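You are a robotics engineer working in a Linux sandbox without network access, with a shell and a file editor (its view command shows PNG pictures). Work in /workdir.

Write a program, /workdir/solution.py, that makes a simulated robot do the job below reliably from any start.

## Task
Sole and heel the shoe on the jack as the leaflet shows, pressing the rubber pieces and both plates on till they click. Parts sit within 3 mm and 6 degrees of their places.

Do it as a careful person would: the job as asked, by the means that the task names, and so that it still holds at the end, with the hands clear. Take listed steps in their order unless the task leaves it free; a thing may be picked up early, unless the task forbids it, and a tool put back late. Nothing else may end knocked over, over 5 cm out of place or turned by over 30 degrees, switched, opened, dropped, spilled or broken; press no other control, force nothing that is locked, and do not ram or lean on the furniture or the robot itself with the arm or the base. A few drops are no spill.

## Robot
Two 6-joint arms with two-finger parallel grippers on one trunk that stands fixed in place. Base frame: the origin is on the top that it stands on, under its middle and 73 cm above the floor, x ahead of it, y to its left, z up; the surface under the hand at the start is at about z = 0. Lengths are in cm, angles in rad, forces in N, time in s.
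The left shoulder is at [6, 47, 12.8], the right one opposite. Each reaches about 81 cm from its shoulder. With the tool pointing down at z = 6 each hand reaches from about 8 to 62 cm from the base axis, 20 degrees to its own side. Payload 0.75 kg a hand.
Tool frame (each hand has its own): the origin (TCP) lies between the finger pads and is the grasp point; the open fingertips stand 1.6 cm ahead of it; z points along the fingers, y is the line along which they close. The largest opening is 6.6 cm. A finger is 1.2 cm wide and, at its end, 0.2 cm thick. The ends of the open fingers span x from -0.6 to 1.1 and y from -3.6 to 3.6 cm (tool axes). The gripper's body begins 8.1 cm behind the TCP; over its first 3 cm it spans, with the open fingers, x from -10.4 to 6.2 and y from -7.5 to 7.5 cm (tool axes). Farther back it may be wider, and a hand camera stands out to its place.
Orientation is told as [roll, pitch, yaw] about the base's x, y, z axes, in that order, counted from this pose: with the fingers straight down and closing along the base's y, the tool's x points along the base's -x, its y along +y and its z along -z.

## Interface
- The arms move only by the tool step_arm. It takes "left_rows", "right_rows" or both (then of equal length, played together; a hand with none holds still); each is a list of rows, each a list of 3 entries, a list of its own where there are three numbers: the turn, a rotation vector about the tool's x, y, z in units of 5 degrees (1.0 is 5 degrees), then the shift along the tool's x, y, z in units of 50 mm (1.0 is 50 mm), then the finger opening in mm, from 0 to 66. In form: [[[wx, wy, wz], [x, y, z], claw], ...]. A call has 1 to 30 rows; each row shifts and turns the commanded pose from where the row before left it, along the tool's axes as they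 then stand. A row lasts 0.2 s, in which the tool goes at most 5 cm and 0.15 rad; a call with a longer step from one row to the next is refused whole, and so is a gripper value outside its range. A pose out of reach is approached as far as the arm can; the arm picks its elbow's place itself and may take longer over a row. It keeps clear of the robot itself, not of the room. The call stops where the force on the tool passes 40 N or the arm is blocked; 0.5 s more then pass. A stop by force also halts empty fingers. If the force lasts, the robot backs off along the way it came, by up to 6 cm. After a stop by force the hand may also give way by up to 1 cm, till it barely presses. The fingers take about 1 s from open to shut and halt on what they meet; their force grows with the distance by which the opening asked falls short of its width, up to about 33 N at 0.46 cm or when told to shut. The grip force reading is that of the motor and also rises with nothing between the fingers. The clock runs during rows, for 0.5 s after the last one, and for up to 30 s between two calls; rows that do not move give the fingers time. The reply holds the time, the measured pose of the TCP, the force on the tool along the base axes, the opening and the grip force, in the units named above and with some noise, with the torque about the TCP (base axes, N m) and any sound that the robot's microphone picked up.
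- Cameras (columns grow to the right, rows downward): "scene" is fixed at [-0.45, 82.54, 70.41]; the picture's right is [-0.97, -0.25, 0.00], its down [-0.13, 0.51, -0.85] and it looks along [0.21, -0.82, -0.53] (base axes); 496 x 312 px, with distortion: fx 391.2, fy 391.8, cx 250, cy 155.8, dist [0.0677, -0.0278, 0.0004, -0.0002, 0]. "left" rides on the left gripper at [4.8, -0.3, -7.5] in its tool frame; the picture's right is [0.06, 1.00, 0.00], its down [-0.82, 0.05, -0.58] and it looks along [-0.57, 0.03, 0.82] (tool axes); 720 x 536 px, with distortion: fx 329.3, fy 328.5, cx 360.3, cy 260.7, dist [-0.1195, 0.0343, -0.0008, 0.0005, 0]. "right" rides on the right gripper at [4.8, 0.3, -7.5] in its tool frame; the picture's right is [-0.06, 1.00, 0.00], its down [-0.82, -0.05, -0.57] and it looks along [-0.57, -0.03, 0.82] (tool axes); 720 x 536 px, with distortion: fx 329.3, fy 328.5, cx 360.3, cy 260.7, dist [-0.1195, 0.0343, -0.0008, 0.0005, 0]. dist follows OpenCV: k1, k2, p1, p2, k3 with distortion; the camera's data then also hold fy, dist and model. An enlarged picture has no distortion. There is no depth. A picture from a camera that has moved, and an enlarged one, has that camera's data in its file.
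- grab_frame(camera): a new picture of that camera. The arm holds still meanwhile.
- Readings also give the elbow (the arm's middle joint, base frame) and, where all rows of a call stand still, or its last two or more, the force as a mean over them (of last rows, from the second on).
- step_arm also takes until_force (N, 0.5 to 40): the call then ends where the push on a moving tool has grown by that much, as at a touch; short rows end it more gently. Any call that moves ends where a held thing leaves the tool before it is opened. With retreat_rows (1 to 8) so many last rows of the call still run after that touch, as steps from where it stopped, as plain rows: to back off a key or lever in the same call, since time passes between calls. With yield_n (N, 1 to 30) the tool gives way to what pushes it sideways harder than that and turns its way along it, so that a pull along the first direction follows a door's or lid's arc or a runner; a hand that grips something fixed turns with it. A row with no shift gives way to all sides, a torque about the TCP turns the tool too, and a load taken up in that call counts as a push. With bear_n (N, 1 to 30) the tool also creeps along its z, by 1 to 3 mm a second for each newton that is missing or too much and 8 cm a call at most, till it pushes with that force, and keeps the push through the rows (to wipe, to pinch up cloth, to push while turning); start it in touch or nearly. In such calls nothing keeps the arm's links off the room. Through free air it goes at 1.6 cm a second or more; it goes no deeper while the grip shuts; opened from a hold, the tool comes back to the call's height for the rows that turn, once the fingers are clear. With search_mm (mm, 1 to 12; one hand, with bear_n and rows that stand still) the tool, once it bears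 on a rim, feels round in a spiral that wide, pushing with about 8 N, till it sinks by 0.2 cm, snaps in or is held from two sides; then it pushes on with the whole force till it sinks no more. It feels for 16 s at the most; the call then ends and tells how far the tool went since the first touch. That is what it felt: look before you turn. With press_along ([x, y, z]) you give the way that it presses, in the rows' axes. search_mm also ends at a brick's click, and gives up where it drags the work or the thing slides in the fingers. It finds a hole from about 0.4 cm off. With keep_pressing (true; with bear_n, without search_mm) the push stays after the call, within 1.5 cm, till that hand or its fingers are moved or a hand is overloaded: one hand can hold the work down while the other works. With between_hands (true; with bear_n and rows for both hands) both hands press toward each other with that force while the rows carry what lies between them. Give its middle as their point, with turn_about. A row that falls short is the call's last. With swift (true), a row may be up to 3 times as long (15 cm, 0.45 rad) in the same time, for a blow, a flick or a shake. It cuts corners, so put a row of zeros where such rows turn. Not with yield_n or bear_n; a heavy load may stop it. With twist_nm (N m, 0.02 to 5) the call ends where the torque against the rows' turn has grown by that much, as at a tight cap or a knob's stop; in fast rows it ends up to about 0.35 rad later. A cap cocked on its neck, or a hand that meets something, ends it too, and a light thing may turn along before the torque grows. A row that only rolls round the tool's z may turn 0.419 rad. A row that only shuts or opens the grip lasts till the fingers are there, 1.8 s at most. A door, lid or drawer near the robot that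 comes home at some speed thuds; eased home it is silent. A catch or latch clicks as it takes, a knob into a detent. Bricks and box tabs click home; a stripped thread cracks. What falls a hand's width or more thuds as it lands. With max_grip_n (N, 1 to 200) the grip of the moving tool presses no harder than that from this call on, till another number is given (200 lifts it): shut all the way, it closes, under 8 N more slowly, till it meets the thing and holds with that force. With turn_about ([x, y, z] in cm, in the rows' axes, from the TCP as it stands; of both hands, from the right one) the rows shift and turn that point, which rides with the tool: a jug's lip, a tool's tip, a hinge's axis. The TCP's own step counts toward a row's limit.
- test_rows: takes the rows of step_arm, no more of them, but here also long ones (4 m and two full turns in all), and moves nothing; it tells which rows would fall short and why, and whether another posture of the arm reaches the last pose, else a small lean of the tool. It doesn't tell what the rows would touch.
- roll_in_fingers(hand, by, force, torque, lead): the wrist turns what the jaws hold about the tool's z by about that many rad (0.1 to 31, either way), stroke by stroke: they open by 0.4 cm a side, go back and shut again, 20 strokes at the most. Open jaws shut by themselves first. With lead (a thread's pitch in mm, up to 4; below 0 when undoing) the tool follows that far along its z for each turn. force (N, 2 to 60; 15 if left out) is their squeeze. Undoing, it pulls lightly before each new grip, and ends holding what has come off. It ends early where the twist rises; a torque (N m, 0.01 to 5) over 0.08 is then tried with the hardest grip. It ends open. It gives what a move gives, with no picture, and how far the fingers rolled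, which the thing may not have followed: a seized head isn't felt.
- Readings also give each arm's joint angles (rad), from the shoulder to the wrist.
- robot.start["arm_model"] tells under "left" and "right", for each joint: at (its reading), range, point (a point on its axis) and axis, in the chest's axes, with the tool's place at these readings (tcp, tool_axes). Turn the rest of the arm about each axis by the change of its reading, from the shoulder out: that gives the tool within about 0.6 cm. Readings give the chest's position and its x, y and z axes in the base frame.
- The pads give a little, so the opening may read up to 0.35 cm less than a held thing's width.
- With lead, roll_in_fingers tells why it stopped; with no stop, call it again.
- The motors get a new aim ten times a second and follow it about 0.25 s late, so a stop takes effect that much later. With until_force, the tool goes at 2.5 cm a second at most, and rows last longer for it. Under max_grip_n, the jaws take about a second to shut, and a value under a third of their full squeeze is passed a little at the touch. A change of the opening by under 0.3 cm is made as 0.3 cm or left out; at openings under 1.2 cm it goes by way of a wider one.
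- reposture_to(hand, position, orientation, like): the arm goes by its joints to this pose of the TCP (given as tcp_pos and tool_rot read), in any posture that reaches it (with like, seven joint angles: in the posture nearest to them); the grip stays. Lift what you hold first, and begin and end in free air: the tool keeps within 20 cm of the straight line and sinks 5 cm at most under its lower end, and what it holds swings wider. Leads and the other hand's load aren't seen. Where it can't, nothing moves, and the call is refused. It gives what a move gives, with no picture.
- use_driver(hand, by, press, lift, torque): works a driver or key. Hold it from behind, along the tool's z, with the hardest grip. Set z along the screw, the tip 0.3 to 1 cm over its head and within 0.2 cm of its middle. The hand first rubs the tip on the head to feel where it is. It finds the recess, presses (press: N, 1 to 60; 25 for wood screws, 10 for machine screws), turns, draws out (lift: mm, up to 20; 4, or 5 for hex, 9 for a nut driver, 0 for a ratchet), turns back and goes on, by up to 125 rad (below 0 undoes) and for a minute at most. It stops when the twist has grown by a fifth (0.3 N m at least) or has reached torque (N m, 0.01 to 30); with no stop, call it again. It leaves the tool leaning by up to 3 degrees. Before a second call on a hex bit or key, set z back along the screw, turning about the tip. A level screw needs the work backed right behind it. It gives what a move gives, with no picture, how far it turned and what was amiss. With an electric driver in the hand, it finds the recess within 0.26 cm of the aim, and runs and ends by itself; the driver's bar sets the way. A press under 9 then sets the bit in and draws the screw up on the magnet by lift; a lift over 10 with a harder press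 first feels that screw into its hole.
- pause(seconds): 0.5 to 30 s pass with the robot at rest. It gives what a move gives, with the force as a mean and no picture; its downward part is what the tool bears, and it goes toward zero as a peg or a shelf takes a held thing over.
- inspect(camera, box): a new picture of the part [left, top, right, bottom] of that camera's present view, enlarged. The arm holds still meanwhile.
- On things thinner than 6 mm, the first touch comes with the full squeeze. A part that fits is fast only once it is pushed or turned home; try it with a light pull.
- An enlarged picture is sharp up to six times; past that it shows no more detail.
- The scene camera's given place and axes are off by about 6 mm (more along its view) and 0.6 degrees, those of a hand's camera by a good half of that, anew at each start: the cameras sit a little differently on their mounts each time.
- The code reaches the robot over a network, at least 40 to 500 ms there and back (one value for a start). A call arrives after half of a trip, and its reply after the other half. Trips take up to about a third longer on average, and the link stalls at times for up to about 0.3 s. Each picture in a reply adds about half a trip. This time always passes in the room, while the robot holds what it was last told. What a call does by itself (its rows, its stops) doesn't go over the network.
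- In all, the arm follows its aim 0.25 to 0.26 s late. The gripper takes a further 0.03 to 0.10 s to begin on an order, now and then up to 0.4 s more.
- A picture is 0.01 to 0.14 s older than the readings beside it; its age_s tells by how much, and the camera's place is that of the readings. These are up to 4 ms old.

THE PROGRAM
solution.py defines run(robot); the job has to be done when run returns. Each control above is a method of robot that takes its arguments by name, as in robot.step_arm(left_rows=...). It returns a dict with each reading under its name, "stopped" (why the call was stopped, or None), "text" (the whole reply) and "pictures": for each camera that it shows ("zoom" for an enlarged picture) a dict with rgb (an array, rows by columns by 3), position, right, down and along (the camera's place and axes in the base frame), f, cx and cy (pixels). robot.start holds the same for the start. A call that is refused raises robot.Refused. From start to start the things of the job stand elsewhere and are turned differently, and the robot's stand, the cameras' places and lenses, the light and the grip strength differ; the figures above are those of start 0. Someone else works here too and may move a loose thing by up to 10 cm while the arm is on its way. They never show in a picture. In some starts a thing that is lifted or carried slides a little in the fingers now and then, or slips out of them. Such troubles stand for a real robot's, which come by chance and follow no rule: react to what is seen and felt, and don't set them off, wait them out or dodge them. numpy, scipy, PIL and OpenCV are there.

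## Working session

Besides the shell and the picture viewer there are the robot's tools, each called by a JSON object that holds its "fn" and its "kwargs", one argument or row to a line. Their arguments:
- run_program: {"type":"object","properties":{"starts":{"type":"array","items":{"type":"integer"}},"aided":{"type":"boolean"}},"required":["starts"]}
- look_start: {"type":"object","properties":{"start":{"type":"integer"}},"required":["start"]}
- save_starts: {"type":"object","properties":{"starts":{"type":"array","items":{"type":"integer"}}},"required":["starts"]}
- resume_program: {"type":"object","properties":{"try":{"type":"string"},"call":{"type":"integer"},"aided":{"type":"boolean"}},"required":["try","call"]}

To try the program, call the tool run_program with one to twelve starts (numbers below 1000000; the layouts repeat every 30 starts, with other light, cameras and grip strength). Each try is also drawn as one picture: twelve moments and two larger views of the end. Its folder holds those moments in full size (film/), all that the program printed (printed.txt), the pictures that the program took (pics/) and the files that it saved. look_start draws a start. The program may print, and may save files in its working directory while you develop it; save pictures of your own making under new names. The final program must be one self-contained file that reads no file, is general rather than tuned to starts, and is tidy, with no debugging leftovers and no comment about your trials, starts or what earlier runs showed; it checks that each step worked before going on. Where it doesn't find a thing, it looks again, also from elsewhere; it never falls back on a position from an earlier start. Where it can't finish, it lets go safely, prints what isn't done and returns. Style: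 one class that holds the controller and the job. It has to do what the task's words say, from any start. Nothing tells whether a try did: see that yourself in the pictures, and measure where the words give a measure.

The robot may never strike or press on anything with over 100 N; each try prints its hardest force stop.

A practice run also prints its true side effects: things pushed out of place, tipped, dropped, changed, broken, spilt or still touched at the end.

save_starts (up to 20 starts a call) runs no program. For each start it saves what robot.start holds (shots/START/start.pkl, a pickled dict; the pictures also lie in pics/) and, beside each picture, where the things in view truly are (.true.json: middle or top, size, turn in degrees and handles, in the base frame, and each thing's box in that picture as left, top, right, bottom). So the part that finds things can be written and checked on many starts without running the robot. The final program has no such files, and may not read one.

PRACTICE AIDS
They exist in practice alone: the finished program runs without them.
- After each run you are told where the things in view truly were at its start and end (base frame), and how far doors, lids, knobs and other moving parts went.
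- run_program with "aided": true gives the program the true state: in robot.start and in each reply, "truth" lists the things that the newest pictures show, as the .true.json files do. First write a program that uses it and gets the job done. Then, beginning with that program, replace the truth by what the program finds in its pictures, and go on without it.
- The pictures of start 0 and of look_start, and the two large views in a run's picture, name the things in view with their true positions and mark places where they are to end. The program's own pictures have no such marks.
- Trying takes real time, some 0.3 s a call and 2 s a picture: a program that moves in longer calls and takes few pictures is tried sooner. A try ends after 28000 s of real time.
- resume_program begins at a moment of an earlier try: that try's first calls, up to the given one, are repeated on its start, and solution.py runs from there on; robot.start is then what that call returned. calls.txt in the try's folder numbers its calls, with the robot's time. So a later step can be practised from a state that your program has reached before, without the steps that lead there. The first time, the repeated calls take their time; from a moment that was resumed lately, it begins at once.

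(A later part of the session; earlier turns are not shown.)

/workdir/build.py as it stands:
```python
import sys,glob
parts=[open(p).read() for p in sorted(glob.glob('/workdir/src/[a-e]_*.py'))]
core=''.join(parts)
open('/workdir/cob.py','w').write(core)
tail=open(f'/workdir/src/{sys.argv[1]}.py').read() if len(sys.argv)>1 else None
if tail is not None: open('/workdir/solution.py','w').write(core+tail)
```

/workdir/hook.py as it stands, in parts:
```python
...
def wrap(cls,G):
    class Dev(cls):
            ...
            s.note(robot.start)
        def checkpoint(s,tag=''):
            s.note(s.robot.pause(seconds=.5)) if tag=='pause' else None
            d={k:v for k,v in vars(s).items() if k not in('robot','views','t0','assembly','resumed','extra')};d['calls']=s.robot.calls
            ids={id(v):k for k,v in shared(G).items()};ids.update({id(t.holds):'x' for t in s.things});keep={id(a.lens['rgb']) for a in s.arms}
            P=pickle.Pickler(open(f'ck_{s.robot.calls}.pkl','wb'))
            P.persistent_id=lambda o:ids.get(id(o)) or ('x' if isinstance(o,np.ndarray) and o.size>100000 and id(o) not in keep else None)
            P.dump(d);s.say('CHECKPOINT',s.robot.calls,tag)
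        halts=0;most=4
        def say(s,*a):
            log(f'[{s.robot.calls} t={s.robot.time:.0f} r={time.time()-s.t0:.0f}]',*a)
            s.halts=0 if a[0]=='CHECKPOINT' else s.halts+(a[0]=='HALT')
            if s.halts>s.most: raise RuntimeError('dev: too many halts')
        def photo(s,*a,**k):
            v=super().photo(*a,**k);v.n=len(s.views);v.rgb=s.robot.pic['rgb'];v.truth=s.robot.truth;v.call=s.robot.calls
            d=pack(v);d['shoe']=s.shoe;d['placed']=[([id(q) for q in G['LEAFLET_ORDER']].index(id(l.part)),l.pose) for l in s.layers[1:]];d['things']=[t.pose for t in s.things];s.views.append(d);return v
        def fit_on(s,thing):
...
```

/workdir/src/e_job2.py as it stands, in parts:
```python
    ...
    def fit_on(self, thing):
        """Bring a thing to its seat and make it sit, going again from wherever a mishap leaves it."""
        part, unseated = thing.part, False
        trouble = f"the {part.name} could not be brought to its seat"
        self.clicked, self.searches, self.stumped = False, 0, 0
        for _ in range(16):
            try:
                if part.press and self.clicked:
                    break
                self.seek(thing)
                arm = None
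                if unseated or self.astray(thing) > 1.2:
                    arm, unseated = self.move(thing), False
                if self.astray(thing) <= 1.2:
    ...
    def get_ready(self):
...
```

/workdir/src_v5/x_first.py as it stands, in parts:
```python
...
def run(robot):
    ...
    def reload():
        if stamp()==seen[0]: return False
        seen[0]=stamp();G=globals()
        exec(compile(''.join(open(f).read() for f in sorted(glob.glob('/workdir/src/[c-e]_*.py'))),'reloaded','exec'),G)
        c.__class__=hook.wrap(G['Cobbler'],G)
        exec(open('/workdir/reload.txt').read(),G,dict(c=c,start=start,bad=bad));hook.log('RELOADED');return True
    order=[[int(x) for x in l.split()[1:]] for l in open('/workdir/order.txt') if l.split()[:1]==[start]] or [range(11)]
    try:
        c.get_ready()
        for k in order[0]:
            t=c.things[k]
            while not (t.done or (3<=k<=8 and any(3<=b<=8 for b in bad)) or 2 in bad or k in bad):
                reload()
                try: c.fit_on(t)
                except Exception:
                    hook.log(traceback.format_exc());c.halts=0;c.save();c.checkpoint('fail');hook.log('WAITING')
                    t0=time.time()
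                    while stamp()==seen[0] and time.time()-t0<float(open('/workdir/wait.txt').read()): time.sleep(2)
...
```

```bash
cd /workdir; python - <<'E'
s=open('src/x_first.py').read()
s=s.replace("        c.get_ready()\n","        if c.resumed: exec(c.extra,globals(),dict(c=c))\n        else: c.get_ready()\n")
open('src/x_first.py','w').write(s)
E
sed -n 145,350p src/e_job2.py
```

```text
        With aside, the thing is only to be got out of the way.
        """
        part, holds = thing.part, thing.holds
        others = self.standing(thing)
        blocks = [TABLE] + others
        start = self.efforts(holds, thing.pose, holds.up @ thing.pose[2, :3] > 0.55,
                             holds.cost + thing.pick_setbacks, blocks, 0.04, True)
        if np.isinf(start).all():
            return None
        seats = [self.seat_of(part) @ twin for twin in part.twins]
        ends = np.array([self.efforts(holds, self.home @ seat, holds.firm & (holds.up @ seat[2, :3] > 0.9),
                                      thing.seat_setbacks, blocks, every=True) for seat in seats])

        # Of the ways round that look the same, the one that turns it least is preferred.
        turns = np.array([norm(turn_of(inv(thing.pose) @ self.home @ seat)) for seat in seats])
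        ends += 0.5 * (turns - turns.min())[:, None, None] * (part is CORK)

        def choice(costs, **more):
            side, k = np.unravel_index(costs.argmin(), costs.shape)
            return Record(arm=self.arms[side], tool=holds.tool[k], gate=holds.gate[k], width=holds.width[k],
                          up=holds.up[k], cost=costs.min(), **more)

        best = min((choice(start + end, seat=seat) for seat, end in zip(seats, ends)), key=lambda plan: plan.cost)
        best.cost = np.inf if aside else best.cost
        # From its face a thing is turned over with a hold that is tilted far.
        overturning = (holds.up[:, 2] < -0.9) & (holds.tool[:, 2, 2] < 0.76)
        onward = holds.cost + np.minimum(ends.min(axis=0), np.where(overturning, 2 * DETOUR, np.inf))

        def by_way_of(release, rest, dragged, blocks=None):
            first = self.efforts(holds, release, holds.firm | dragged, start, blocks)
            second = self.efforts(holds, rest, holds.up @ rest[2, :3] > 0.55, onward, blocks).min()
            cramped = 0.1 * max(9 - gaps(others, rest[None, :3, 3] + [0, 0, 12])[0], 0)
            return choice(0.5 * first + second + DETOUR + cramped + 0.005 * norm(rest[:3, 3] - thing.pose[:3, 3]),
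                          seat=None, goal=release, rest=rest, dragged=dragged)

        if best.cost > DETOUR + 0.3:
            ways = [way for way in self.waysides(thing, blocks) if not aside or norm(way[1][:3, 3] - thing.pose[:3, 3]) > 12]
            for least, k in sorted((by_way_of(*way).cost, k) for k, way in enumerate(ways))[:150]:
                if least > best.cost - 0.1:
                    break
                best = min(best, by_way_of(*ways[k], blocks), key=lambda plan: plan.cost)
        return best if np.isfinite(best.cost) else None

    # ------------------------------------------------------------------------ taking a thing

    @contextlib.contextmanager
    def trying(self, thing, plan, setbacks):
        """An arm and a hold that come to nothing are less likely to be chosen the next time."""
        try:
            yield
        except Halt:
            alike = np.exp(-np.square(thing.holds.tool - plan.tool).sum(axis=(1, 2)))
            setbacks[int(plan.arm is self.right)] += 0.2 + 0.3 * alike
            raise

    def look_over(self, thing):
        """Measure a thing from above, with whichever hand gets there; false if it is not seen."""
        arm = self.look_at(thing.pose[:3, 3], 14 + thing.part.size, 0.3)
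        return arm is not None and self.examine(arm, thing, 2.5)

    def look_astride(self, thing, plan):
        """Measure a thing from both sides of a hold, with the hand that is to take it; false if it is not seen."""
        arm, holds, seen = plan.arm, [thing.pose @ plan.tool, thing.pose @ plan.gate], False
        self.park(self.other(arm))
        arm.opening = OPEN
        blocks = self.blocks(arm)
        for side in (1, -1):
            for aside, back, hold in itertools.product((2.2, 0), (5, 8, 4), holds):
                q = self.joints_for(arm, hold @ shift(0, side * aside, -back))
                if in_range(q) and self.clearance(arm, q, blocks, OPEN) > 1.0:
                    self.travel(arm, q)
                    seen |= self.examine(arm, thing, 1.0 if seen else 2.5)
                    break
        return seen

    def approach(self, thing, aside):
        """Come near a thing and measure it; gives the plan to take it, or None."""
        plan = self.plan(thing, aside)
        if plan is None:
            if self.look_over(thing):
                plan = self.plan(thing, aside)
            elif aside or all(other.part is not OUTSOLE for other in self.neighbours(thing)):
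                self.miss(thing)
        for _ in range(3):
            if plan is None:
                break
            arm, before = plan.arm, thing.pose @ plan.tool
            self.say("plan", thing.part.name, arm.name, "cost %.2f" % plan.cost, "tilt %.0f" % np.degrees(np.arccos(-(plan.up @ plan.tool[:3, 2]))), plan.tool[:3, 3], "w %.2f" % plan.width, "" if plan.seat is not None else ("via", plan.goal[:3, 3], plan.dragged))
            with self.trying(thing, plan, thing.pick_setbacks):
                seen = self.look_astride(thing, plan)
            if not seen and not self.look_over(thing):
                self.miss(thing)
            plan = self.plan(thing, aside)
            if plan is not None and plan.arm is arm and norm(turn_of(inv(before) @ thing.pose @ plan.tool)) < 0.6:
                break
        return plan

    def miss(self, thing):
        self.forget(thing)
        raise Halt(f"the {thing.part.name} is not where it was")

    def neighbours(self, thing):
        """The loose things that lie on or against this one, the nearest first."""
        rim = carry(thing.pose, thing.part.rim[::3])
        shares = [(under(other.part, other.pose, rim, 1.0).mean(), other) for other in self.things
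                  if other is not thing and other.pose is not None and not other.done]
        return [other for share, other in sorted(shares, key=lambda entry: -entry[0]) if share > 0.1]

    def look_again(self, arm, thing):
        """Measure a thing once more from close over it."""
        before = thing.pose
        if not self.examine(arm, thing, 1.0) or departure(thing.part, thing.pose, before) > 1.5:
            raise Halt(f"the {thing.part.name} has moved")
        thing.pose = min((thing.pose @ twin for twin in thing.part.twins), key=lambda pose: norm(pose - before))

    def feel_face(self, thing, plan):
        """Touch a plate with the shut fingertips, since pictures tell the height of shiny things poorly."""
        arm, opening = plan.arm, plan.arm.opening
        face = thing.pose @ shift(*(thing.part.thick - thing.part.bite) * plan.up) @ plan.tool
        arm.opening = 0.0
        self.settle(arm, shift(z=0.7) @ face, face[:3, 3], [0.03] * 3 + [0.1, 0.1, 0.2], 3)
        self.grip(arm, 0.0)
        height = thing.pose[2, 3] + self.feel(arm, face)
        self.glide(arm, shift(z=1.1) @ face)
        self.grip(arm, opening)
        self.look_again(arm, thing)
        self.say("felt", "%.3f" % (height - thing.pose[2, 3]))
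        thing.pose = as_felt(thing.view, thing.pose, height - thing.pose[2, 3])

    def straddle(self, thing, plan):
        """Bring the open fingers down on both sides of a thing: well past its edge, or else onto the ground."""
        arm, part = plan.arm, thing.part
        ground = self.above_ground(fingertips(thing.pose @ plan.tool, arm.opening))
        grounded = ground < part.bite + 0.35
        if part.shiny and part.press and plan.seat is not None and not grounded:
            self.feel_face(thing, plan)
        # On the ground the upper finger must not pass over the edge of a thing that leans.
        level = turn(x=grounded * np.clip((thing.pose @ plan.tool)[2, 1], -0.1, 0.1))
        tool, gate = thing.pose @ plan.tool @ level, thing.pose @ plan.gate @ level
        pivot, up = gate[:3, 3], thing.pose[:3, :3] @ plan.up
        self.settle(arm, shift(*(part.thick + 0.4) * up) @ gate, pivot, [0.015] * 3 + [0.08, 0.08, 0.3])
        if part.gates:
            if self.lower(arm, gate, True) > part.thick - part.bite:
                raise Halt(f"the fingers came down on the {part.name}")
            self.glide(arm, tool, 0.6, rest=1, learn=False)
            self.settle(arm, tool, pivot, [0.04] * 3 + [0.25, 0.25, 0.15], 3)
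        if grounded:
            deep = shift(z=-0.15 - 0.4 * self.give(arm) - max(ground, 0)) @ tool
        else:
            room = thing.pose[2, 3] - (self.shoe @ self.seat_of(part))[2, 3] if self.astray(thing) < 4 else np.inf
            deep = tool @ shift(z=min(thing.deeper if plan.seat is not None else 0.4, max(room - 0.15, 0)))
        if self.lower(arm, deep, not grounded) < -0.12:
            self.settle(arm, deep, pivot, [0.03] * 3 + [0.15, 0.15, 0.08], 2)
        self.say("at part", "ground %.2f" % ground, twist_between(self.tool(arm), tool, pivot), arm.force)
        if self.tool(arm)[2, 3] > deep[2, 3] + 0.12:
            self.relax(arm)
            if grounded and part.press:
                underside = carry(thing.pose, np.vstack([part.rim, part.feet]))[:, 2].min()
                higher = fingertips(self.tool(arm), arm.gap)[:, 2].min() - underside
                thing.pose = as_felt(thing.view, thing.pose, np.clip(higher, -0.35, 0.35))

    def pick(self, thing, plan):
        arm, part = plan.arm, thing.part
        arm.opening = min(plan.width + 1.0, OPEN)
        self.travel(arm, self.joints_for(arm, thing.pose @ shift(*(part.thick + 1.0) * plan.up) @ plan.gate))
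        self.look_again(arm, thing)
        self.straddle(thing, plan)
        tool, thing.view = self.tool(arm), None
        self.grip(arm, 0.0, max_grip_n=part.squeeze)
        self.say("gripped", arm.gap, plan.width, twist_between(self.tool(arm), tool, tool[:3, 3]), arm.force)
        if not max(plan.width * (1 - 0.25 * part.soft) - 0.6, 0.1) < arm.gap < plan.width + 0.35:
            raise Halt(f"the fingers missed the {part.name}")
        # The closing fingers centre the part and set its sides along their pads.
        pinch = inv(tool) @ thing.pose @ plan.tool
        pinch = shift(pinch[0, 3], 0, pinch[2, 3]) @ turn(y=turn_of(pinch)[1])
        arm.held = Record(thing=thing, part=part, pose=pinch @ inv(plan.tool), width=plan.width, gap=arm.gap,
                          origin=thing.pose, taken=self.tool(arm), gauge=None)
        self.forget(thing)
        lift = 1.0 if plan.seat is None and plan.dragged else 3.3
        rim = carry(thing.last, part.rim)
        nearest = tower_gaps(arm.side, rim).argmin()
        away = unit((rim[nearest] - shoulder(arm.side)) * [1, 1, 0]) * np.clip(1.5 - tower_gaps(arm.side, rim)[nearest], 0, lift)
        self.glide(arm, shift(*lift * unit(thing.last[:3, :3] @ plan.up + [0, 0, 1]) + away) @ self.tool(arm))

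    def nudges(self, thing):
        """Ways to turn a thing, or to draw it along the ground, under the fingertips so that it can be taken."""
        part, holds = thing.part, thing.holds
        others = self.standing(thing)
        blocks = [TABLE] + others
        pose = min((thing.pose @ flip for flip in half_turns(part.thick, 0)), key=slant)
        pegs = part.feet if thing.pose[2, 2] < 0 else ()
        touches = touches_at((0, 0, part.thick), np.arange(-0.8, 0.81, 0.2), part.rim, pegs)
        first = self.efforts(touches, pose, True, touches.cost, blocks, every=True)
        body = np.vstack([part.rim[::3] + [0, 0, part.thick], part.inner])
        hindrance = min(gaps(others, carry(pose, body)).min(), 0.2)
        slides = [(0, 0)]
        if self.above_ground(carry(pose, part.rim)) < 0.6:
            slides += [(far * np.cos(way), far * np.sin(way)) for far in (4, 8, 12) for way in np.arange(8) * np.pi / 4]
        for (x, y), angle in itertools.product(slides, (0, -0.45, 0.45, -0.8, 0.8, -1.2, 1.2)):
            twist = np.r_[0, 0, angle, x, y, 0]
            moves = [twisted(np.eye(4), share * twist, pose[:3, 3]) for share in (1, 0.7, 0.35)]
            if not twist.any() or min(gaps(others, carry(move @ pose, body)).min() for move in moves) < hindrance:
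                continue
            full, partly = (self.efforts(holds, move @ thing.pose, holds.up @ thing.pose[2, :3] > 0.55, holds.cost, blocks).min()
                            for move in moves[:2])
```

```bash
cd /workdir; sed -n 350,535p src/e_job2.py
```

```text
                            for move in moves[:2])
            tools = pose @ touches.tool
            turning = np.abs([self.joints_for(arm, moves[0] @ tools) - self.joints_for(arm, tools) for arm in self.arms])
            costs = np.where(turning.max(axis=2) < 2.0, first + full + 0.3 * min(partly, 6), np.inf)
            for move in moves[::2]:
                costs = costs + self.efforts(touches, move @ pose, np.isfinite(costs), touches.cost, blocks, every=True)
            side, k = np.unravel_index(costs.argmin(), costs.shape)
            if np.isfinite(costs.min()):
                yield Record(cost=costs.min() + 0.3 * abs(angle) + 0.05 * np.hypot(x, y), twist=twist, arm=self.arms[side],
                             tool=inv(thing.pose) @ pose @ touches.tool[k], opening=touches.width[k] + 1.0)

    def nudge(self, thing):
        """Shift a thing that cannot be taken as it lies; gives the arm that did it."""
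        stroke = min(self.nudges(thing), key=lambda way: way.cost, default=None)
        if stroke is None:
            self.forget(thing)
            raise Halt(f"there is no hold on the {thing.part.name}")
        arm = stroke.arm
        self.say("nudge", arm.name, stroke.twist, "cost %.2f opening %.1f" % (stroke.cost, stroke.opening), stroke.tool[:3, 2])
        self.park(self.other(arm))
        arm.opening = OPEN
        self.travel(arm, self.joints_for(arm, shift(z=2.0) @ thing.pose @ stroke.tool))
        self.look_again(arm, thing)
        tool, middle = thing.pose @ stroke.tool, thing.pose[:3, 3]
        self.grip(arm, stroke.opening)
        self.settle(arm, shift(z=0.7) @ tool, middle, [0.02] * 3 + [0.15, 0.15, 0.3], 4)
        pressed = shift(z=self.feel(arm, tool) - 1.2 * self.give(arm)) @ tool
        self.follow(arm, [self.joints_for(arm, twisted(pressed, share * stroke.twist, middle))
                          for share in np.linspace(0, 1, 12)], 0.5, rest=1, learn=False)
        self.say("   nudged", twist_between(tool, self.tool(arm), middle), arm.force)
        thing.pose, thing.view = twisted(thing.pose, stroke.twist, middle), None
        self.glide(arm, shift(z=3) @ self.tool(arm), learn=False)
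        return arm

    def put_down(self, arm, tool, dragged=False):
        """Set the held thing on the table, with the tool at this pose."""
        if dragged:
            self.glide(arm, shift(z=1.0) @ tool)
        else:
            self.travel(arm, self.joints_for(arm, shift(z=2.5) @ tool))
        self.lower(arm, shift(z=0.1) @ tool)

    def let_go(self, arm):
        """Open the fingers and lift them; from a part on the pins that leaves them little room they first slide off."""
        opening = arm.held.width + 0.55
        thing = self.lose(arm)
        thing.pose = thing.last
        self.grip(arm, opening, max_grip_n=200)
        if lean_of(thing.part, thing.pose) > 0.6:
            # The lower finger would lift a slanting thing back up.
            self.glide(arm, self.tool(arm) @ shift(z=-2.2), 1.5, learn=False)
        for far in (-3.0, 3.6) if thing.part.gates and self.astray(thing) < 1.5 else ():
            tool = shift(*far * self.home[:3, 0]) @ self.tool(arm)
            q = self.joints_for(arm, tool)
            if in_range(q) and self.clearance(arm, q, self.blocks(arm), slack=2.0) > 0.5:
                self.glide(arm, tool, learn=False)
                break
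        self.glide(arm, shift(z=1.5) @ self.tool(arm), 1.5)
        arm.opening = OPEN
        self.glide(arm, shift(z=2.5) @ self.tool(arm), 2.0)

    # ------------------------------------------------------------------------ setting it on the shoe

    def check_hold(self, view):
        """Measure how the held part sits in the fingers, where it may have slid or drooped."""
        arm, held = view.arm, view.arm.held
        own = Record(**{**vars(view), "pose": arm.mount})
        shape = squeezed(held.part, min((arm.gap + 0.09) / held.width, 1.0)) if held.part.soft else held.part
        depth, enough, margin = (0.04, 0.78, 0.07) if held.gauge is None else (0.004, 0.62, 0.15)
        best = judge(own, shape, held.pose, [0.008, 0.08, 0.03, 0.15, 0.03, depth], 0.15)
        if best.support < enough:
            spread, step = [0.02, 0.06, 0.05, 0.3, 0.05, 0.15], 0.6 / max(held.part.size, 3)
            moves = [turn(y=droop) for droop in np.arange(-0.75, 0.76, min(step, 0.1))]
            moves += [shift(x, 0, z) @ turn(y=droop) for x, z, droop in itertools.product(
                np.arange(-1.2, 1.3, 0.3), (0, 0.3, 0.6), (-step, 0, step))]
            fits = [judge(own, shape, move @ held.pose, spread, 0.25) for move in moves]
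            other = max(fits, key=lambda result: result.support * min(result.seen, 0.15))
            other = polish(own, shape, other, spread) if other.merit > 0 else other
            if other.support > best.support + margin + min(0.1 * departure(shape, other.pose, held.pose), 0.15):
                best, held.gauge = other, None
        self.say("hold", view.n, "sup %.2f seen %.2f" % (best.support, best.seen), twist_between(held.pose, best.pose, np.zeros(3)), held.gauge)
        if best.support < 0.45:
            raise Halt(f"the {held.part.name} cannot be made out in the fingers")
        held.pose = best.pose

    def check_shoe(self, view, part, leeway):
        """Measure the shoe by the layer that a part is to rest on; false if too little of that is seen.

        The layer has play on the pins, so where those are in sight they tell how it lies on them.
        """
        base, model = footing(self.layers, part)
        gauged = view.arm.held is not None and view.arm.held.gauge is not None
        spread = [0.002, 0.002, 0.05 * leeway, leeway, leeway, 0.003 if gauged else leeway]
        starts = [np.zeros(3)] + [sign * way for sign in (1, -1) for way in np.diag([0.25, 0.25, 0.4]) if leeway > 0.2]
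        result = max((fit(view, model, shift(*start) @ upright(self.shoe) @ base.pose, spread, 0.1 + 0.6 * leeway)
                      for start in starts), key=lambda result: result.support)
        self.say("shoe", view.n, "sup %.2f seen %.2f" % (result.support, result.seen), twist_between(self.shoe @ base.pose, result.pose, carry(self.shoe, part.seat[:3, 3])))
        if result.support < 0.55 or result.seen < 0.15:
            return False
        shoe = result.pose @ inv(base.pose)
        if base.part is not SHOE and not part.pegs:
            middle = part.places.mean(axis=0)
            guess = shift(*carry(shoe, middle) - carry(self.shoe, middle)) @ self.shoe
            pins = fit(view, pins_for(part), guess, [0.0005] * 3 + [0.05, 0.05, 0.005], 0.15)
            self.say("   pins", "sup %.2f seen %.2f" % (pins.support, pins.seen), twist_between(shoe, pins.pose, carry(shoe, middle)))
            lie = inv(pins.pose) @ result.pose
            if pins.support > 0.6 and pins.seen > 0.7 and departure(base.part, lie, base.part.seat) < 0.35:
                shoe, base.pose = pins.pose, lie
        self.shoe = shoe
        return True

    def photo_of_seat(self, arm, seat):
        """A picture of the held part and its seat, by which the hold is measured."""
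        part = arm.held.part
        place = carry(self.shoe @ seat, part.rim + 2.0 * unit(part.rim * [1, 1, 0]))
        view = self.photo(arm, np.vstack([place, carry(self.tool(arm) @ arm.held.pose, part.rim)]))
        self.check_hold(view)
        hide_part(view, part, view.tool @ arm.held.pose)
        return view

    def look_out(self, arm, seat):
        """Measure the held part and the shoe from where the one does not hide the other, then move over the seat."""
        self.shoe = self.home
        part, blocks, found = arm.held.part, self.blocks(arm), []
        base, model = footing(self.layers, part)
        shape = sketch(pins=pins_for(part).pins, pieces=[(model, base.pose)])
        points, _, weight = edges(shape, seat[:3, 3] + [0, 0, 12], 300.0)
        weight = weight * np.exp(-np.square(norm(points - seat[:3, 3], axis=1) / (2 + part.size)))
        for x, y, z in itertools.product((-6, -3, 0, 3, 6), (-7, -3.5, 0, 3.5, 7), (0, 3)):
            tool = self.shoe @ shift(x, y, part.entry + 1.7 + z) @ seat @ inv(arm.held.pose)
            q = self.joints_for(arm, tool)
            if in_range(q, 0.03):
                seen = in_sight(self.imagine(arm, tool), carry(self.shoe, points)) @ weight / weight.sum()
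                found.append((0.035 * norm([x, y, z]) - seen, q))
        postures = (q for _, q in sorted(found, key=lambda entry: entry[0])
                    if self.clearance(arm, q, blocks, held=arm.held) > 1.0)
        for q in itertools.islice(postures, 4):
            self.travel(arm, q)
            if self.check_shoe(self.photo_of_seat(arm, seat), part, 0.3):
                self.glide(arm, self.over(arm, seat, part.entry + 1.4), 2.5)
                return
        raise Halt("the shoe was not seen")

    def over(self, arm, seat, height):
        """The tool's pose that brings the held part so high over a seat."""
        tool = self.shoe @ shift(z=height) @ seat @ inv(arm.held.pose)
        if not in_range(self.joints_for(arm, tool), -0.03):
            raise Halt(f"the {arm.held.part.name} cannot be brought to its place as it is held")
        return tool

    def hover(self, arm, seat, height):
        """Bring the held part over a seat, and measure both again until the part has stopped sliding."""
        for _ in range(3):
            self.glide(arm, self.over(arm, seat, height), rest=2)
            before = arm.held.pose
            self.check_shoe(self.photo_of_seat(arm, seat), arm.held.part, 0.04)
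            if departure(arm.held.part, arm.held.pose, before) < 0.4:
                return

    def drop_in(self, arm, seat):
        """Hold a part just over its hollow, true to a fraction of a millimetre."""
        part = arm.held.part
        self.look_out(arm, seat)
        self.hover(arm, seat, part.thick + 0.5)
        tips = carry(seat @ inv(arm.held.pose), [(-0.5, 0, 0), (0.5, 0, 0)])
        height = 0.1 + max(part.thick, (rise(tips[:, 0]) - tips[:, 2]).max())
        miss = self.settle(arm, self.over(arm, seat, height), carry(self.shoe, seat[:3, 3]),
                           [0.02, 0.02, 0.04 / part.size, 0.035, 0.035, 0.08])
        self.say("drop", height, miss)

    def overhang(self, arm):
        """How far the fingertips reach under the held part."""
        tips = fingertips(inv(arm.held.pose), arm.gap)
        return (arm.held.part.height(tips[:, 0]) - tips[:, 2]).max()

    def touch_down(self, arm, seat, aside):
        """Lower the held part, a little aside of its seat, past where its pins or pegs engage or until they stop it.

        Gives how far each of them then is from where it belongs, and the picture that told this.
        """
        part, trial = arm.held.part, shift(*aside) @ seat
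        places = carry(seat @ inv(part.seat), part.places)
        pivot = carry(self.shoe, places.mean(axis=0) + [0, 0, part.entry])
        above = self.over(arm, trial, part.entry + 1.3)
        if norm((above - self.tool(arm))[:2, 3]) > 0.15:
            self.glide(arm, above, learn=False)
```

```bash
cd /workdir; python build.py x_first
```

```text
(no output)
```

{"fn": "resume_program", "kwargs": {
  "try": "041_start110",
  "call": 629
}}

```text
start 110: the program ran to its end; ended at 2020 s after 177 calls; force stops 0; side effects: none; picture: runs/043_start110/film.png
truly, at the start (base frame, cm): steel shank middle [26.0, 35.6, 1.1], turned -104.0 degrees; cork filler middle [37.0, 32.5, 2.0], turned -90.0 degrees; leather outsole middle [45.2, 22.0, 1.4], turned -150.0 degrees; brown heel lift middle [19.9, -23.2, 2.1], turned -67.0 degrees; tan heel lift middle [28.5, -19.6, 2.1], turned -67.0 degrees; brown heel lift middle [32.1, -28.1, 2.1], turned -67.0 degrees; tan heel lift middle [23.4, -31.7, 2.1], turned -67.0 degrees; rubber heel piece middle [27.0, -40.2, 2.1], turned -67.0 degrees; brass heel plate middle [34.6, -34.1, 1.8], turned -67.0 degrees; steel toe plate middle [36.9, -39.4, 2.0], turned -67.0 degrees; rubber grip pad middle [37.0, 23.2, 2.2], turned -90.0 degrees; lasted shoe middle [27.5, 4.0, 10.3], turned -90.0 degrees; heel parts board middle [27.8, -30.0, 0.9], turned -67.0 degrees; sole parts board middle [31.0, 34.0, 1.8], turned -90.0 degrees; leaflet middle [59.2, -15.4, 13.3], turned -83.0 degrees
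truly, at the end (base frame, cm): leather outsole middle [27.5, 4.0, 14.4], turned -91.0 degrees; brown heel lift middle [27.5, 12.9, 14.0], turned -92.0 degrees; tan heel lift middle [27.5, 12.9, 14.5], turned -92.0 degrees; brown heel lift middle [27.6, 12.9, 15.0], turned -92.0 degrees; tan heel lift middle [27.6, 12.9, 15.5], turned -90.0 degrees; rubber heel piece middle [27.5, 12.9, 16.1], turned -90.0 degrees; brass heel plate middle [27.5, 14.9, 16.3], turned -91.0 degrees; steel toe plate middle [36.9, -39.4, 2.0], turned -67.0 degrees; rubber grip pad middle [27.4, -1.7, 15.5], turned -90.0 degrees; sole parts board middle [31.6, 33.9, 1.8], turned -89.0 degrees; heel parts board middle [27.8, -30.0, 0.9], turned -67.0 degrees
finished
```

```bash
cd /workdir; grep -nE "HALT|plan|nudge|gripped|CHECK|click|snap|thud|assign|lost|left the" runs/043_start110/log.txt | cut -c1-220 | head -70
```

```text
1:[629 t=0 r=0] CHECKPOINT 629 rubber grip pad
4:[631 t=1405 r=22] nudge left [ 0.  0.  0. -4.  0.  0.] cost 0.51 opening 3.8 [ 0.275 -0.275  0.921]
11:[638 t=1442 r=56]    nudged [ 0.005  0.    -0.003 -4.041  0.061 -0.496] [ 1.9 -4.1  1.8]
12:[639 t=1444 r=80] plan rubber grip pad left cost 2.70 tilt 48 [ 0.262  0.    -0.072] w 5.38 ('via', array([13. ,  8. ,  3.2]), False)
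17:[643 t=1477 r=127] nudge left [ 0.  0.  0. -4.  0.  0.] cost 0.31 opening 3.8 [ 0.14 -0.14  0.98]
25:[651 t=1515 r=158]    nudged [-0.002  0.001 -0.005 -4.05  -0.171 -0.403] [ 2.7 -9.2 -4.2]
26:[652 t=1517 r=183] plan rubber grip pad left cost 2.70 tilt 48 [ 0.262  0.    -0.072] w 5.38 ('via', array([13. ,  8. ,  3.2]), False)
33:[658 t=1558 r=226] HALT the rubber grip pad is not where it was
35:[662 t=1565 r=234] assign rubber grip pad 0.88 [20.861 11.181  0.845] 6
38:[664 t=1570 r=257] nudge left [ 0.  0.  0. -4.  0.  0.] cost 0.31 opening 3.8 [ 0.14 -0.14  0.98]
45:[672 t=1607 r=281]    nudged [-0.001  0.004 -0.001 -4.037 -0.093 -0.484] [ 1.6 -9.7 -3.9]
46:[673 t=1609 r=305] plan rubber grip pad left cost 2.72 tilt 48 [ 0.262  0.    -0.072] w 5.38 ('via', array([13. ,  8. ,  3.2]), False)
54:[681 t=1656 r=351] HALT the rubber grip pad is not where it was
56:[685 t=1662 r=359] assign rubber grip pad 0.88 [20.861 11.181  0.845] 6
59:[687 t=1668 r=384] nudge left [ 0.  0.  0. -4.  0.  0.] cost 0.29 opening 3.8 [ 0.14 -0.14  0.98]
65:[693 t=1700 r=407]    nudged [ 0.001  0.002  0.001 -3.942 -0.131 -0.359] [ 1.9 -9.7 -2.7]
66:[694 t=1701 r=427] plan rubber grip pad left cost 2.69 tilt 48 [ 0.262  0.    -0.072] w 5.38 ('via', array([13. ,  8. ,  3.2]), False)
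74:[701 t=1739 r=466] HALT the rubber grip pad is not where it was
76:[705 t=1746 r=474] assign rubber grip pad 0.88 [20.861 11.181  0.845] 6
79:[707 t=1752 r=503] nudge left [ 0.  0.  0. -4.  0.  0.] cost 0.31 opening 3.8 [ 0.14 -0.14  0.98]
86:[715 t=1794 r=538]    nudged [-0.003 -0.    -0.003 -3.927 -0.046 -0.433] [ 2.4 -8.9 -3.6]
87:[716 t=1796 r=562] plan rubber grip pad left cost 2.72 tilt 48 [ 0.262  0.    -0.072] w 5.38 ('via', array([13. ,  8. ,  3.2]), False)
107:[736 t=1878 r=667] gripped 4.6 5.38 [ 0.005  0.001 -0.004 -0.125  0.091 -0.084] [-3.2  1.7  0.2]
111:[744 t=1895 r=696] plan rubber grip pad right cost 0.70 tilt 14 [-0.401  0.     0.219] w 5.38 
117:[751 t=1919 r=726] plan rubber grip pad left cost 0.86 tilt 14 [-0.969  0.     0.219] w 5.38 
131:[763 t=1948 r=762] gripped 4.72 5.38 [ 0.002  0.001  0.002 -0.006  0.056  0.069] [0.1 2.6 1.1]
167:   [801 t=2010.4] step_arm ['heard: snap']
169:[803 t=2013 r=929] CHECKPOINT 803 end
```

View /workdir/runs/043_start110/film.png

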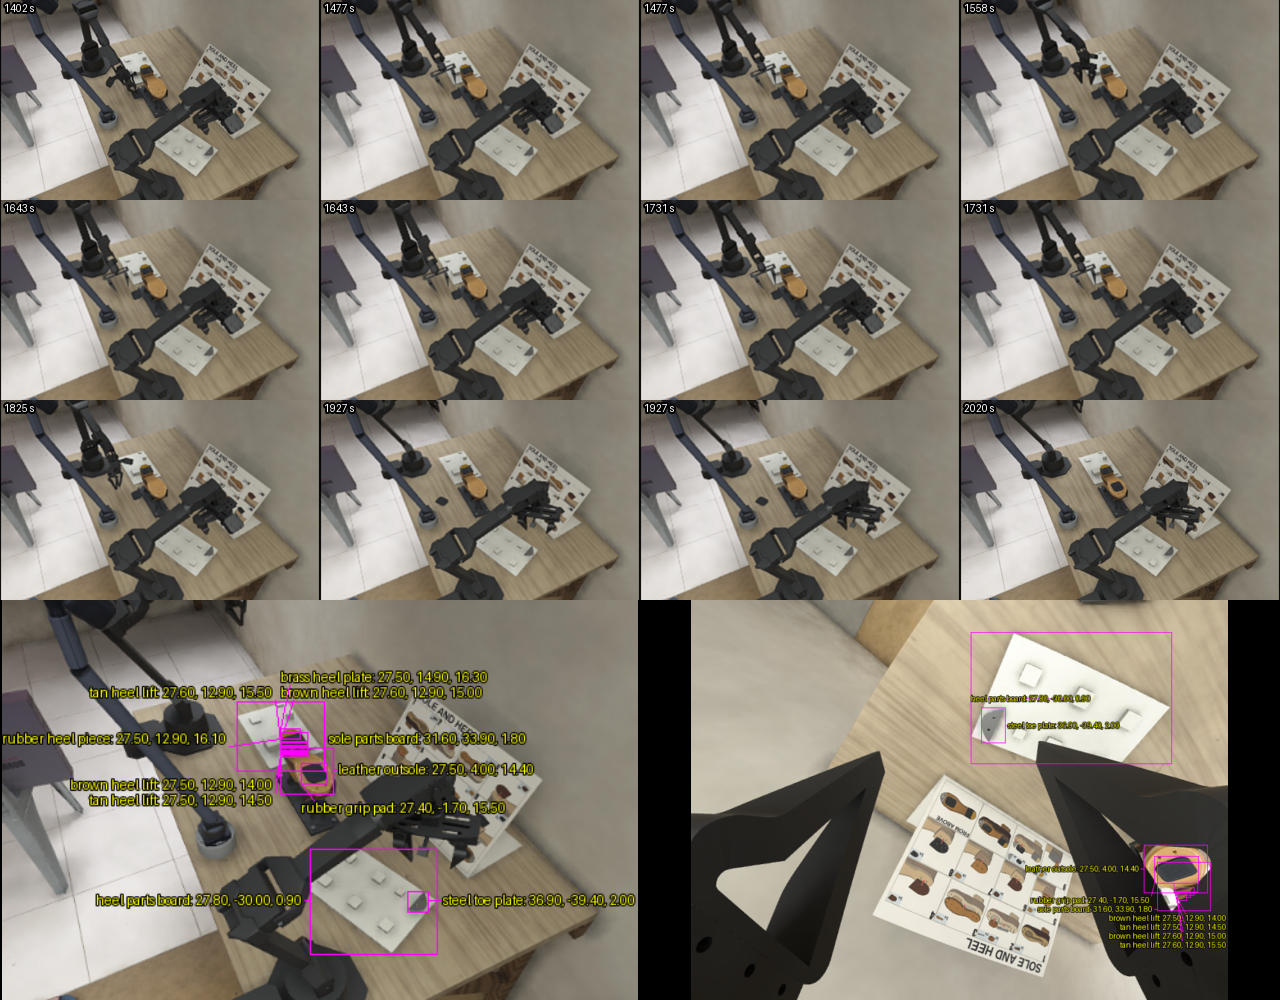

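```bash
cd /workdir; sed -n 1,112p runs/043_start110/log.txt | grep -v route | cut -c1-200
```

```text
[629 t=0 r=0] CHECKPOINT 629 rubber grip pad
[631 t=1405 r=7] examine 0 rubber grip pad merit 0.57 sup 0.65 seen 1.00 [21.085 11.259  1.088] slant 166.7
[631 t=1405 r=22] nudge left [ 0.  0.  0. -4.  0.  0.] cost 0.51 opening 3.8 [ 0.275 -0.275  0.921]
[633 t=1430 r=45] examine 1 rubber grip pad merit 0.66 sup 0.71 seen 1.00 [21.138 11.254  1.068] slant 165.9
[634 t=1434 r=49]       settle [-0.009 -0.013  0.002  0.265 -0.157 -1.171] [ 1.  1.  1. -1. -1.  1.]
[635 t=1435 r=50]       settle [ 0.    -0.016  0.01   0.106  0.018 -0.406] [-1.  1.  1. -1. -1.  1.]
[636 t=1437 r=51]       settle [-0.006 -0.016  0.004  0.027 -0.074 -0.127] [-1.  1.  1. -1. -1.  1.]
[637 t=1439 r=53]       lower [ 0.011  0.008 -0.    -0.131  0.211 -0.485] [-2.1  1.  11.7]
[638 t=1442 r=56]    nudged [ 0.005  0.    -0.003 -4.041  0.061 -0.496] [ 1.9 -4.1  1.8]
[639 t=1444 r=80] plan rubber grip pad left cost 2.70 tilt 48 [ 0.262  0.    -0.072] w 5.38 ('via', array([13. ,  8. ,  3.2]), False)
[641 t=1472 r=103] examine 2 rubber grip pad merit 0.61 sup 0.83 seen 0.73 [20.764 11.24   1.003] slant 166.7
[643 t=1477 r=110] examine 3 rubber grip pad merit 0.65 sup 0.77 seen 1.00 [20.766 11.329  1.071] slant 166.6
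[643 t=1477 r=127] nudge left [ 0.  0.  0. -4.  0.  0.] cost 0.31 opening 3.8 [ 0.14 -0.14  0.98]
[643 t=1477 r=127]    take command [ 0.005 -0.002  0.003 -0.014 -0.002  0.016  0.005  0.005 -0.004 -0.014 -0.002  0.016]
[646 t=1505 r=148] examine 4 rubber grip pad merit 0.75 sup 0.78 seen 1.00 [20.721 11.277  1.026] slant 166.9
[647 t=1507 r=149]       settle [ 0.001  0.    -0.005 -0.168  0.083 -1.367] [-1.  1. -1.  1. -1. -1.]
[648 t=1508 r=151]       settle [ 0.01  -0.006 -0.001  0.016  0.175 -0.618] [-1.  1.  1. -1. -1.  1.]
[649 t=1510 r=152]       settle [ 0.005 -0.003 -0.002 -0.064 -0.051 -0.053] [-1.  1.  1. -1. -1.  1.]
[650 t=1512 r=154]       lower [ 0.003 -0.     0.001 -0.011  0.072 -0.393] [-1.9  6.  15.1]
[651 t=1515 r=158]    nudged [-0.002  0.001 -0.005 -4.05  -0.171 -0.403] [ 2.7 -9.2 -4.2]
[652 t=1517 r=183] plan rubber grip pad left cost 2.70 tilt 48 [ 0.262  0.    -0.072] w 5.38 ('via', array([13. ,  8. ,  3.2]), False)
[654 t=1546 r=207] examine 5 rubber grip pad merit 0.28 sup 0.35 seen 0.79 [18.732 12.247  2.09 ] slant 150.9
[656 t=1551 r=214] examine 6 rubber grip pad merit 0.32 sup 0.38 seen 0.99 [19.562 12.262  2.23 ] slant 6.4
[658 t=1558 r=226] examine 7 rubber grip pad merit 0.28 sup 0.30 seen 0.95 [18.691 12.073  3.96 ] slant 4.4
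[658 t=1558 r=226] HALT the rubber grip pad is not where it was
[662 t=1565 r=234] assign rubber grip pad 0.88 [20.861 11.181  0.845] 6
[664 t=1570 r=242] examine 9 rubber grip pad merit 0.75 sup 0.83 seen 1.00 [20.766 11.148  1.049] slant 166.0
[664 t=1570 r=257] nudge left [ 0.  0.  0. -4.  0.  0.] cost 0.31 opening 3.8 [ 0.14 -0.14  0.98]
[667 t=1596 r=274] examine 10 rubber grip pad merit 0.69 sup 0.78 seen 0.94 [20.735 11.178  1.012] slant 167.5
[668 t=1599 r=275]       settle [-0.028  0.022 -0.009 -0.205  0.147 -1.677] [-1.  1. -1.  1. -1. -1.]
[669 t=1600 r=276]       settle [-0.013  0.006  0.     0.148 -0.002 -0.404] [-1.  1.  1.  1. -1.  1.]
[670 t=1601 r=277]       settle [-0.006  0.005 -0.01   0.07   0.069 -0.024] [-1.  1.  1. -1. -1.  1.]
[671 t=1603 r=278]       lower [ 0.006  0.005  0.002  0.062  0.056 -0.383] [-4.4  1.5 18.2]
[672 t=1607 r=281]    nudged [-0.001  0.004 -0.001 -4.037 -0.093 -0.484] [ 1.6 -9.7 -3.9]
[673 t=1609 r=305] plan rubber grip pad left cost 2.72 tilt 48 [ 0.262  0.    -0.072] w 5.38 ('via', array([13. ,  8. ,  3.2]), False)
[676 t=1643 r=334] examine 11 rubber grip pad merit 0.36 sup 0.45 seen 0.77 [18.537 12.422  3.174] slant 151.1
[678 t=1648 r=341] examine 12 rubber grip pad merit 0.18 sup 0.23 seen 1.00 [19.403 11.629  1.378] slant 17.4
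[678 t=1648 r=341]    take command [-0.002  0.004  0.006  0.006  0.008 -0.016 -0.002  0.     0.004  0.006  0.008 -0.016]
[681 t=1656 r=351] examine 13 rubber grip pad merit 0.29 sup 0.33 seen 1.00 [18.713 11.925  4.157] slant 5.6
[681 t=1656 r=351] HALT the rubber grip pad is not where it was
[685 t=1662 r=359] assign rubber grip pad 0.88 [20.861 11.181  0.845] 6
[687 t=1668 r=367] examine 15 rubber grip pad merit 0.68 sup 0.82 seen 1.00 [20.754 11.054  1.074] slant 166.2
[687 t=1668 r=384] nudge left [ 0.  0.  0. -4.  0.  0.] cost 0.29 opening 3.8 [ 0.14 -0.14  0.98]
[689 t=1690 r=398] examine 16 rubber grip pad merit 0.77 sup 0.82 seen 1.00 [20.715 11.09   1.054] slant 167.1
[690 t=1692 r=400]       settle [-0.024  0.016 -0.008 -0.166  0.117 -1.58 ] [-1.  1. -1.  1. -1. -1.]
[691 t=1694 r=401]       settle [-0.009  0.002 -0.005  0.019  0.108 -0.21 ] [-1.  1.  1. -1. -1.  1.]
[692 t=1696 r=403]       lower [-0.     0.002  0.001 -0.025  0.114 -0.368] [-2.4  1.8 15.3]
[693 t=1700 r=407]    nudged [ 0.001  0.002  0.001 -3.942 -0.131 -0.359] [ 1.9 -9.7 -2.7]
[694 t=1701 r=427] plan rubber grip pad left cost 2.69 tilt 48 [ 0.262  0.    -0.072] w 5.38 ('via', array([13. ,  8. ,  3.2]), False)
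[696 t=1727 r=448] examine 17 rubber grip pad merit 0.31 sup 0.39 seen 0.76 [18.449 12.603  3.419] slant 156.0
[698 t=1731 r=456] examine 18 rubber grip pad merit 0.30 sup 0.38 seen 0.99 [19.441 12.094  2.329] slant 7.0
[698 t=1731 r=456]    take command [-0.007 -0.     0.006 -0.017  0.007  0.011 -0.007  0.     0.001 -0.017  0.007  0.011]
[701 t=1739 r=466] examine 19 rubber grip pad merit 0.35 sup 0.38 seen 1.00 [18.511 11.896  3.708] slant 9.5
[701 t=1739 r=466] HALT the rubber grip pad is not where it was
[705 t=1746 r=474] assign rubber grip pad 0.88 [20.861 11.181  0.845] 6
[707 t=1752 r=482] examine 21 rubber grip pad merit 0.73 sup 0.82 seen 1.00 [20.734 10.989  1.043] slant 166.1
[707 t=1752 r=503] nudge left [ 0.  0.  0. -4.  0.  0.] cost 0.31 opening 3.8 [ 0.14 -0.14  0.98]
[710 t=1784 r=527] examine 22 rubber grip pad merit 0.76 sup 0.78 seen 1.00 [20.718 11.002  1.014] slant 167.6
[711 t=1786 r=529]       settle [-0.02   0.024 -0.01  -0.139  0.499 -1.666] [-1.  1. -1.  1. -1. -1.]
[712 t=1787 r=530]       settle [-0.016  0.008 -0.015  0.19  -0.035 -0.286] [-1.  1.  1.  1. -1.  1.]
[713 t=1789 r=532]       settle [-0.01   0.008  0.    -0.054 -0.055 -0.063] [-1.  1.  1. -1. -1. -1.]
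[714 t=1790 r=534]       lower [ 0.005  0.003  0.001 -0.003  0.038 -0.384] [-4.3  1.8 19.2]
[715 t=1794 r=538]    nudged [-0.003 -0.    -0.003 -3.927 -0.046 -0.433] [ 2.4 -8.9 -3.6]
[716 t=1796 r=562] plan rubber grip pad left cost 2.72 tilt 48 [ 0.262  0.    -0.072] w 5.38 ('via', array([13. ,  8. ,  3.2]), False)
[719 t=1830 r=596] examine 23 rubber grip pad merit 0.46 sup 0.62 seen 0.68 [20.649 10.88   1.024] slant 167.0
[719 t=1830 r=596]    take command [ 0.003  0.006  0.003  0.012 -0.001 -0.013  0.003  0.     0.001  0.012 -0.001 -0.013]
[722 t=1836 r=604] examine 24 rubber grip pad merit 0.62 sup 0.75 seen 1.00 [20.581 10.924  1.067] slant 167.1
[722 t=1836 r=623]    take command [-0.006  0.001  0.    -0.014  0.006  0.01  -0.006  0.    -0.001 -0.014  0.006  0.01 ]
[725 t=1859 r=646] examine 25 rubber grip pad merit 0.56 sup 0.65 seen 1.00 [20.592 10.863  1.038] slant 167.1
[725 t=1859 r=646]       settle [ 0.027  0.069 -0.074 -0.047 -0.16  -0.662] [-1.  1. -1.  1.  1. -1.]
[726 t=1863 r=650]       settle [ 0.013  0.056 -0.054  0.064 -0.064 -0.184] [-1.  1. -1. -1.  1.  1.]
[727 t=1865 r=651]       settle [ 0.013  0.046 -0.043  0.004  0.044  0.07 ] [-1.  1. -1. -1.  1.  1.]
[728 t=1866 r=653]       settle [ 0.011  0.033 -0.033 -0.028  0.092  0.149] [-1.  1. -1. -1.  1.  1.]
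[729 t=1867 r=654]       settle [ 0.008  0.019 -0.021  0.142 -0.002  0.207] [-1.  1. -1. -1.  1.  1.]
[730 t=1869 r=655]       settle [ 0.005  0.017 -0.017  0.128  0.004  0.195] [-1.  1. -1. -1.  1.  1.]
[731 t=1870 r=657]       settle [ 0.001  0.014 -0.016  0.081 -0.111  0.235] [-1.  1. -1. -1.  1.  1.]
[732 t=1872 r=658]       settle [ 0.006  0.017 -0.009 -0.059  0.076  0.056] [-1.  1. -1. -1.  1.  1.]
[733 t=1873 r=660]       settle [ 0.01   0.008 -0.009 -0.021  0.079 -0.009] [-1.  1. -1. -1.  1.  1.]
[734 t=1875 r=662]       lower [ 0.007  0.003 -0.001  0.035  0.087 -0.386] [-8.6 11.7 10.9]
[734 t=1875 r=662] at part ground 0.08 [ 0.007  0.003 -0.001  0.036  0.085 -0.026] [-8.6 11.7 10.9]
[736 t=1878 r=667] gripped 4.6 5.38 [ 0.005  0.001 -0.004 -0.125  0.091 -0.084] [-3.2  1.7  0.2]
[737 t=1880 r=670]    take command [ 0.001 -0.001  0.    -0.011 -0.001  0.013  0.001  0.004 -0.002 -0.011 -0.001  0.013]
[740 t=1890 r=689]       lower [ 0.003 -0.002  0.007  0.16   0.087 -0.009] [ 0.6 -1.6  5. ]
[744 t=1895 r=696] plan rubber grip pad right cost 0.70 tilt 14 [-0.401  0.     0.219] w 5.38 
```

```bash
cd /workdir; grep -n "def touches_at" -A32 src/*.py | cut -d- -f3- | cut -c1-170; grep -n "def feel\b" -A28 src/d_control.py; grep -n "def give" -A8 src/d_control.py; grep -n "def lower" -A26 src/d_control.py
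```

```text
src/b_shapes.py:191:def touches_at(point, tilts, rim=None, pegs=()):
    """Every way to set the fingertips at a point of a part's frame, told like its holds.

    They are shut, or if the part's rim is given, spread as far as they both stay well on its face and off its pegs.
    """
    ways = list(itertools.product(np.arange(8) * np.pi / 4, tilts))
    frames = [shift(*point) @ turn(z=yaw) for yaw, _ in ways]
    tools = np.array([frame @ shift(-0.4 * np.tanh(tilt / 0.3), 0, 0.5 * abs(np.sin(tilt))) @ turn(y=tilt) @ DOWN
                      for frame, (_, tilt) in zip(frames, ways)])
    spreads = np.zeros(len(ways))
    if rim is not None:
        outlines = [np.abs(carry(inv(frame), rim)) for frame in frames]
        spreads = np.minimum([1.2 * outline[outline[:, 0] < 0.6, 1].min() for outline in outlines], 4.5)
        for k, frame in enumerate(frames):
            spreads[k] = min([spreads[k]] + [max(2 * abs(y) - 1.4, 0) for x, y, _ in carry(inv(frame), np.reshape(pegs, (-1, 3)))
                                             if abs(x) < 1.1])
    return Record(tool=tools, gate=tools, width=spreads - 1.0, up=np.tile([0, 0, 1], (len(ways), 1)),
                  cost=1 + tools[:, 2, 2] + 0.3 * (spreads.max() - spreads))


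def fingertips(tool, opening):
    """The corners of both fingers' ends."""
    return carry(tool, both_fingers([(-0.5, 0.1, 0), (0.5, 0.1, 0)], opening))


TAN = (0.13, -0.2, 0.03), (0.03, 0.06, 0.17)
BROWN = (0.16, 0.018, -0.45), (0.035, 0.035, 0.18)
BLACK = (-0.115, 0.213, -0.88), (0.03, 0.035, 0.22)
STEEL = (-0.105, 0.185, 0.15), (0.03, 0.04, 0.35)
WHITE = (-0.09, 0.15, 0.3), (0.03, 0.04, 0.2)
SHADE = np.array([0.04, -0.07, -0.55])
HEEL = dict(grips=[(-8.45, 0, 0), (-7.8, 0, 0.01)], gates=[-6.1, -10.4], places=HEEL_PINS)

345:    def feel(self, arm, tool):
346-        """Lower the hand till it lightly touches what is at about this pose; gives how much higher that is."""
347-        depth = 0.2 + 0.6 * self.give(arm)
348-        return self.lower(arm, shift(z=-depth) @ tool) - depth
349-
350-    def relax(self, arm):
351-        """Command the hand to where it is, so that it no longer pushes."""
352-        self.follow(arm, [arm.q], learn=False)
353-
354-    def grip(self, arm, opening, **options):
355-        arm.opening = float(np.clip(opening, 0, OPEN))
356-        if abs(arm.opening - arm.gap) > 0.1 or options:
357-            self.send(arm, [(np.eye(4), arm.opening)], **options)
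358-
359-    # ------------------------------------------------------------------------ looking
360-
361-    def photo(self, arm, around=None, bare=False):
362-        """A picture by the hand's camera, enlarged to some points if they are given."""
363-        height, width = arm.lens["rgb"].shape[:2]
364-        box = [0, 0, width, height]
365-        if around is not None:
366-            local = carry(inv(self.tool(arm) @ arm.mount), around)
367-            ray = np.clip(local[:, :2] / np.maximum(local[:, 2:], 0.5), -1.3, 1.3)
368-            square = np.square(ray).sum(axis=1, keepdims=True)
369-            ray *= 1 + arm.lens["dist"][0] * square + arm.lens["dist"][1] * square**2
370-            place = np.clip(ray * arm.lens["f"] + [arm.lens["cx"], arm.lens["cy"]], 0, box[2:])
371-            half = np.array(box[2:]) / 2 * np.clip(((np.ptp(place, axis=0) + 40) / box[2:]).max(), 0.25, 1.0)
372-            middle = np.clip((place.min(axis=0) + place.max(axis=0)) / 2, half, box[2:] - half)
373-            box = [int(round(value)) for value in np.r_[middle - half, middle + half]]
341:    def give(self, arm):
342-        """How far the command must lie under what the hand touches for it to press with 10 N."""
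343-        return 0.1 + 0.4 * (norm((self.tool(arm)[:3, 3] - shoulder(arm.side))[:2]) / 50) ** 2
344-
345-    def feel(self, arm, tool):
346-        """Lower the hand till it lightly touches what is at about this pose; gives how much higher that is."""
347-        depth = 0.2 + 0.6 * self.give(arm)
348-        return self.lower(arm, shift(z=-depth) @ tool) - depth
349-
327:    def lower(self, arm, goal, insist=False):
328-        """Go gently down to a pose, or as far as the way is free; gives how far short the tool stays."""
329-        trim = arm.trim
330-        for _ in range(1 + insist):
331-            before = self.tool(arm)[2, 3] - goal[2, 3]
332-            self.glide(arm, goal, max(0.3, before / 6), sway=SWAY, rest=1, learn=False)
333-            short = self.tool(arm)[2, 3] - goal[2, 3]
334-            self.say("      lower", twist_between(self.tool(arm), goal, goal[:3, 3]), arm.force)
335-            if not 0.1 < short < 0.35:
336-                break
337-            arm.trim = trim + [[0, 0.003, 0, 0, 0, 0], [0] * 6]
338-        arm.trim = trim
339-        return short
340-
341-    def give(self, arm):
342-        """How far the command must lie under what the hand touches for it to press with 10 N."""
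343-        return 0.1 + 0.4 * (norm((self.tool(arm)[:3, 3] - shoulder(arm.side))[:2]) / 50) ** 2
344-
345-    def feel(self, arm, tool):
346-        """Lower the hand till it lightly touches what is at about this pose; gives how much higher that is."""
347-        depth = 0.2 + 0.6 * self.give(arm)
348-        return self.lower(arm, shift(z=-depth) @ tool) - depth
349-
350-    def relax(self, arm):
351-        """Command the hand to where it is, so that it no longer pushes."""
352-        self.follow(arm, [arm.q], learn=False)
353-
```

```bash
cd /workdir; sed -i 's/for _ in range(16):/for _ in range(24):/' src/e_job2.py; sed -i 's/halts=0;most=4/halts=0;most=6/' hook.py; : > order.txt; : > resume.txt; python build.py x_first; cp -r src src_v6; (timeout 100 python smoke.py 4 2>&1 | tail -5 | cut -c1-200)
```

```text
(no output)
```

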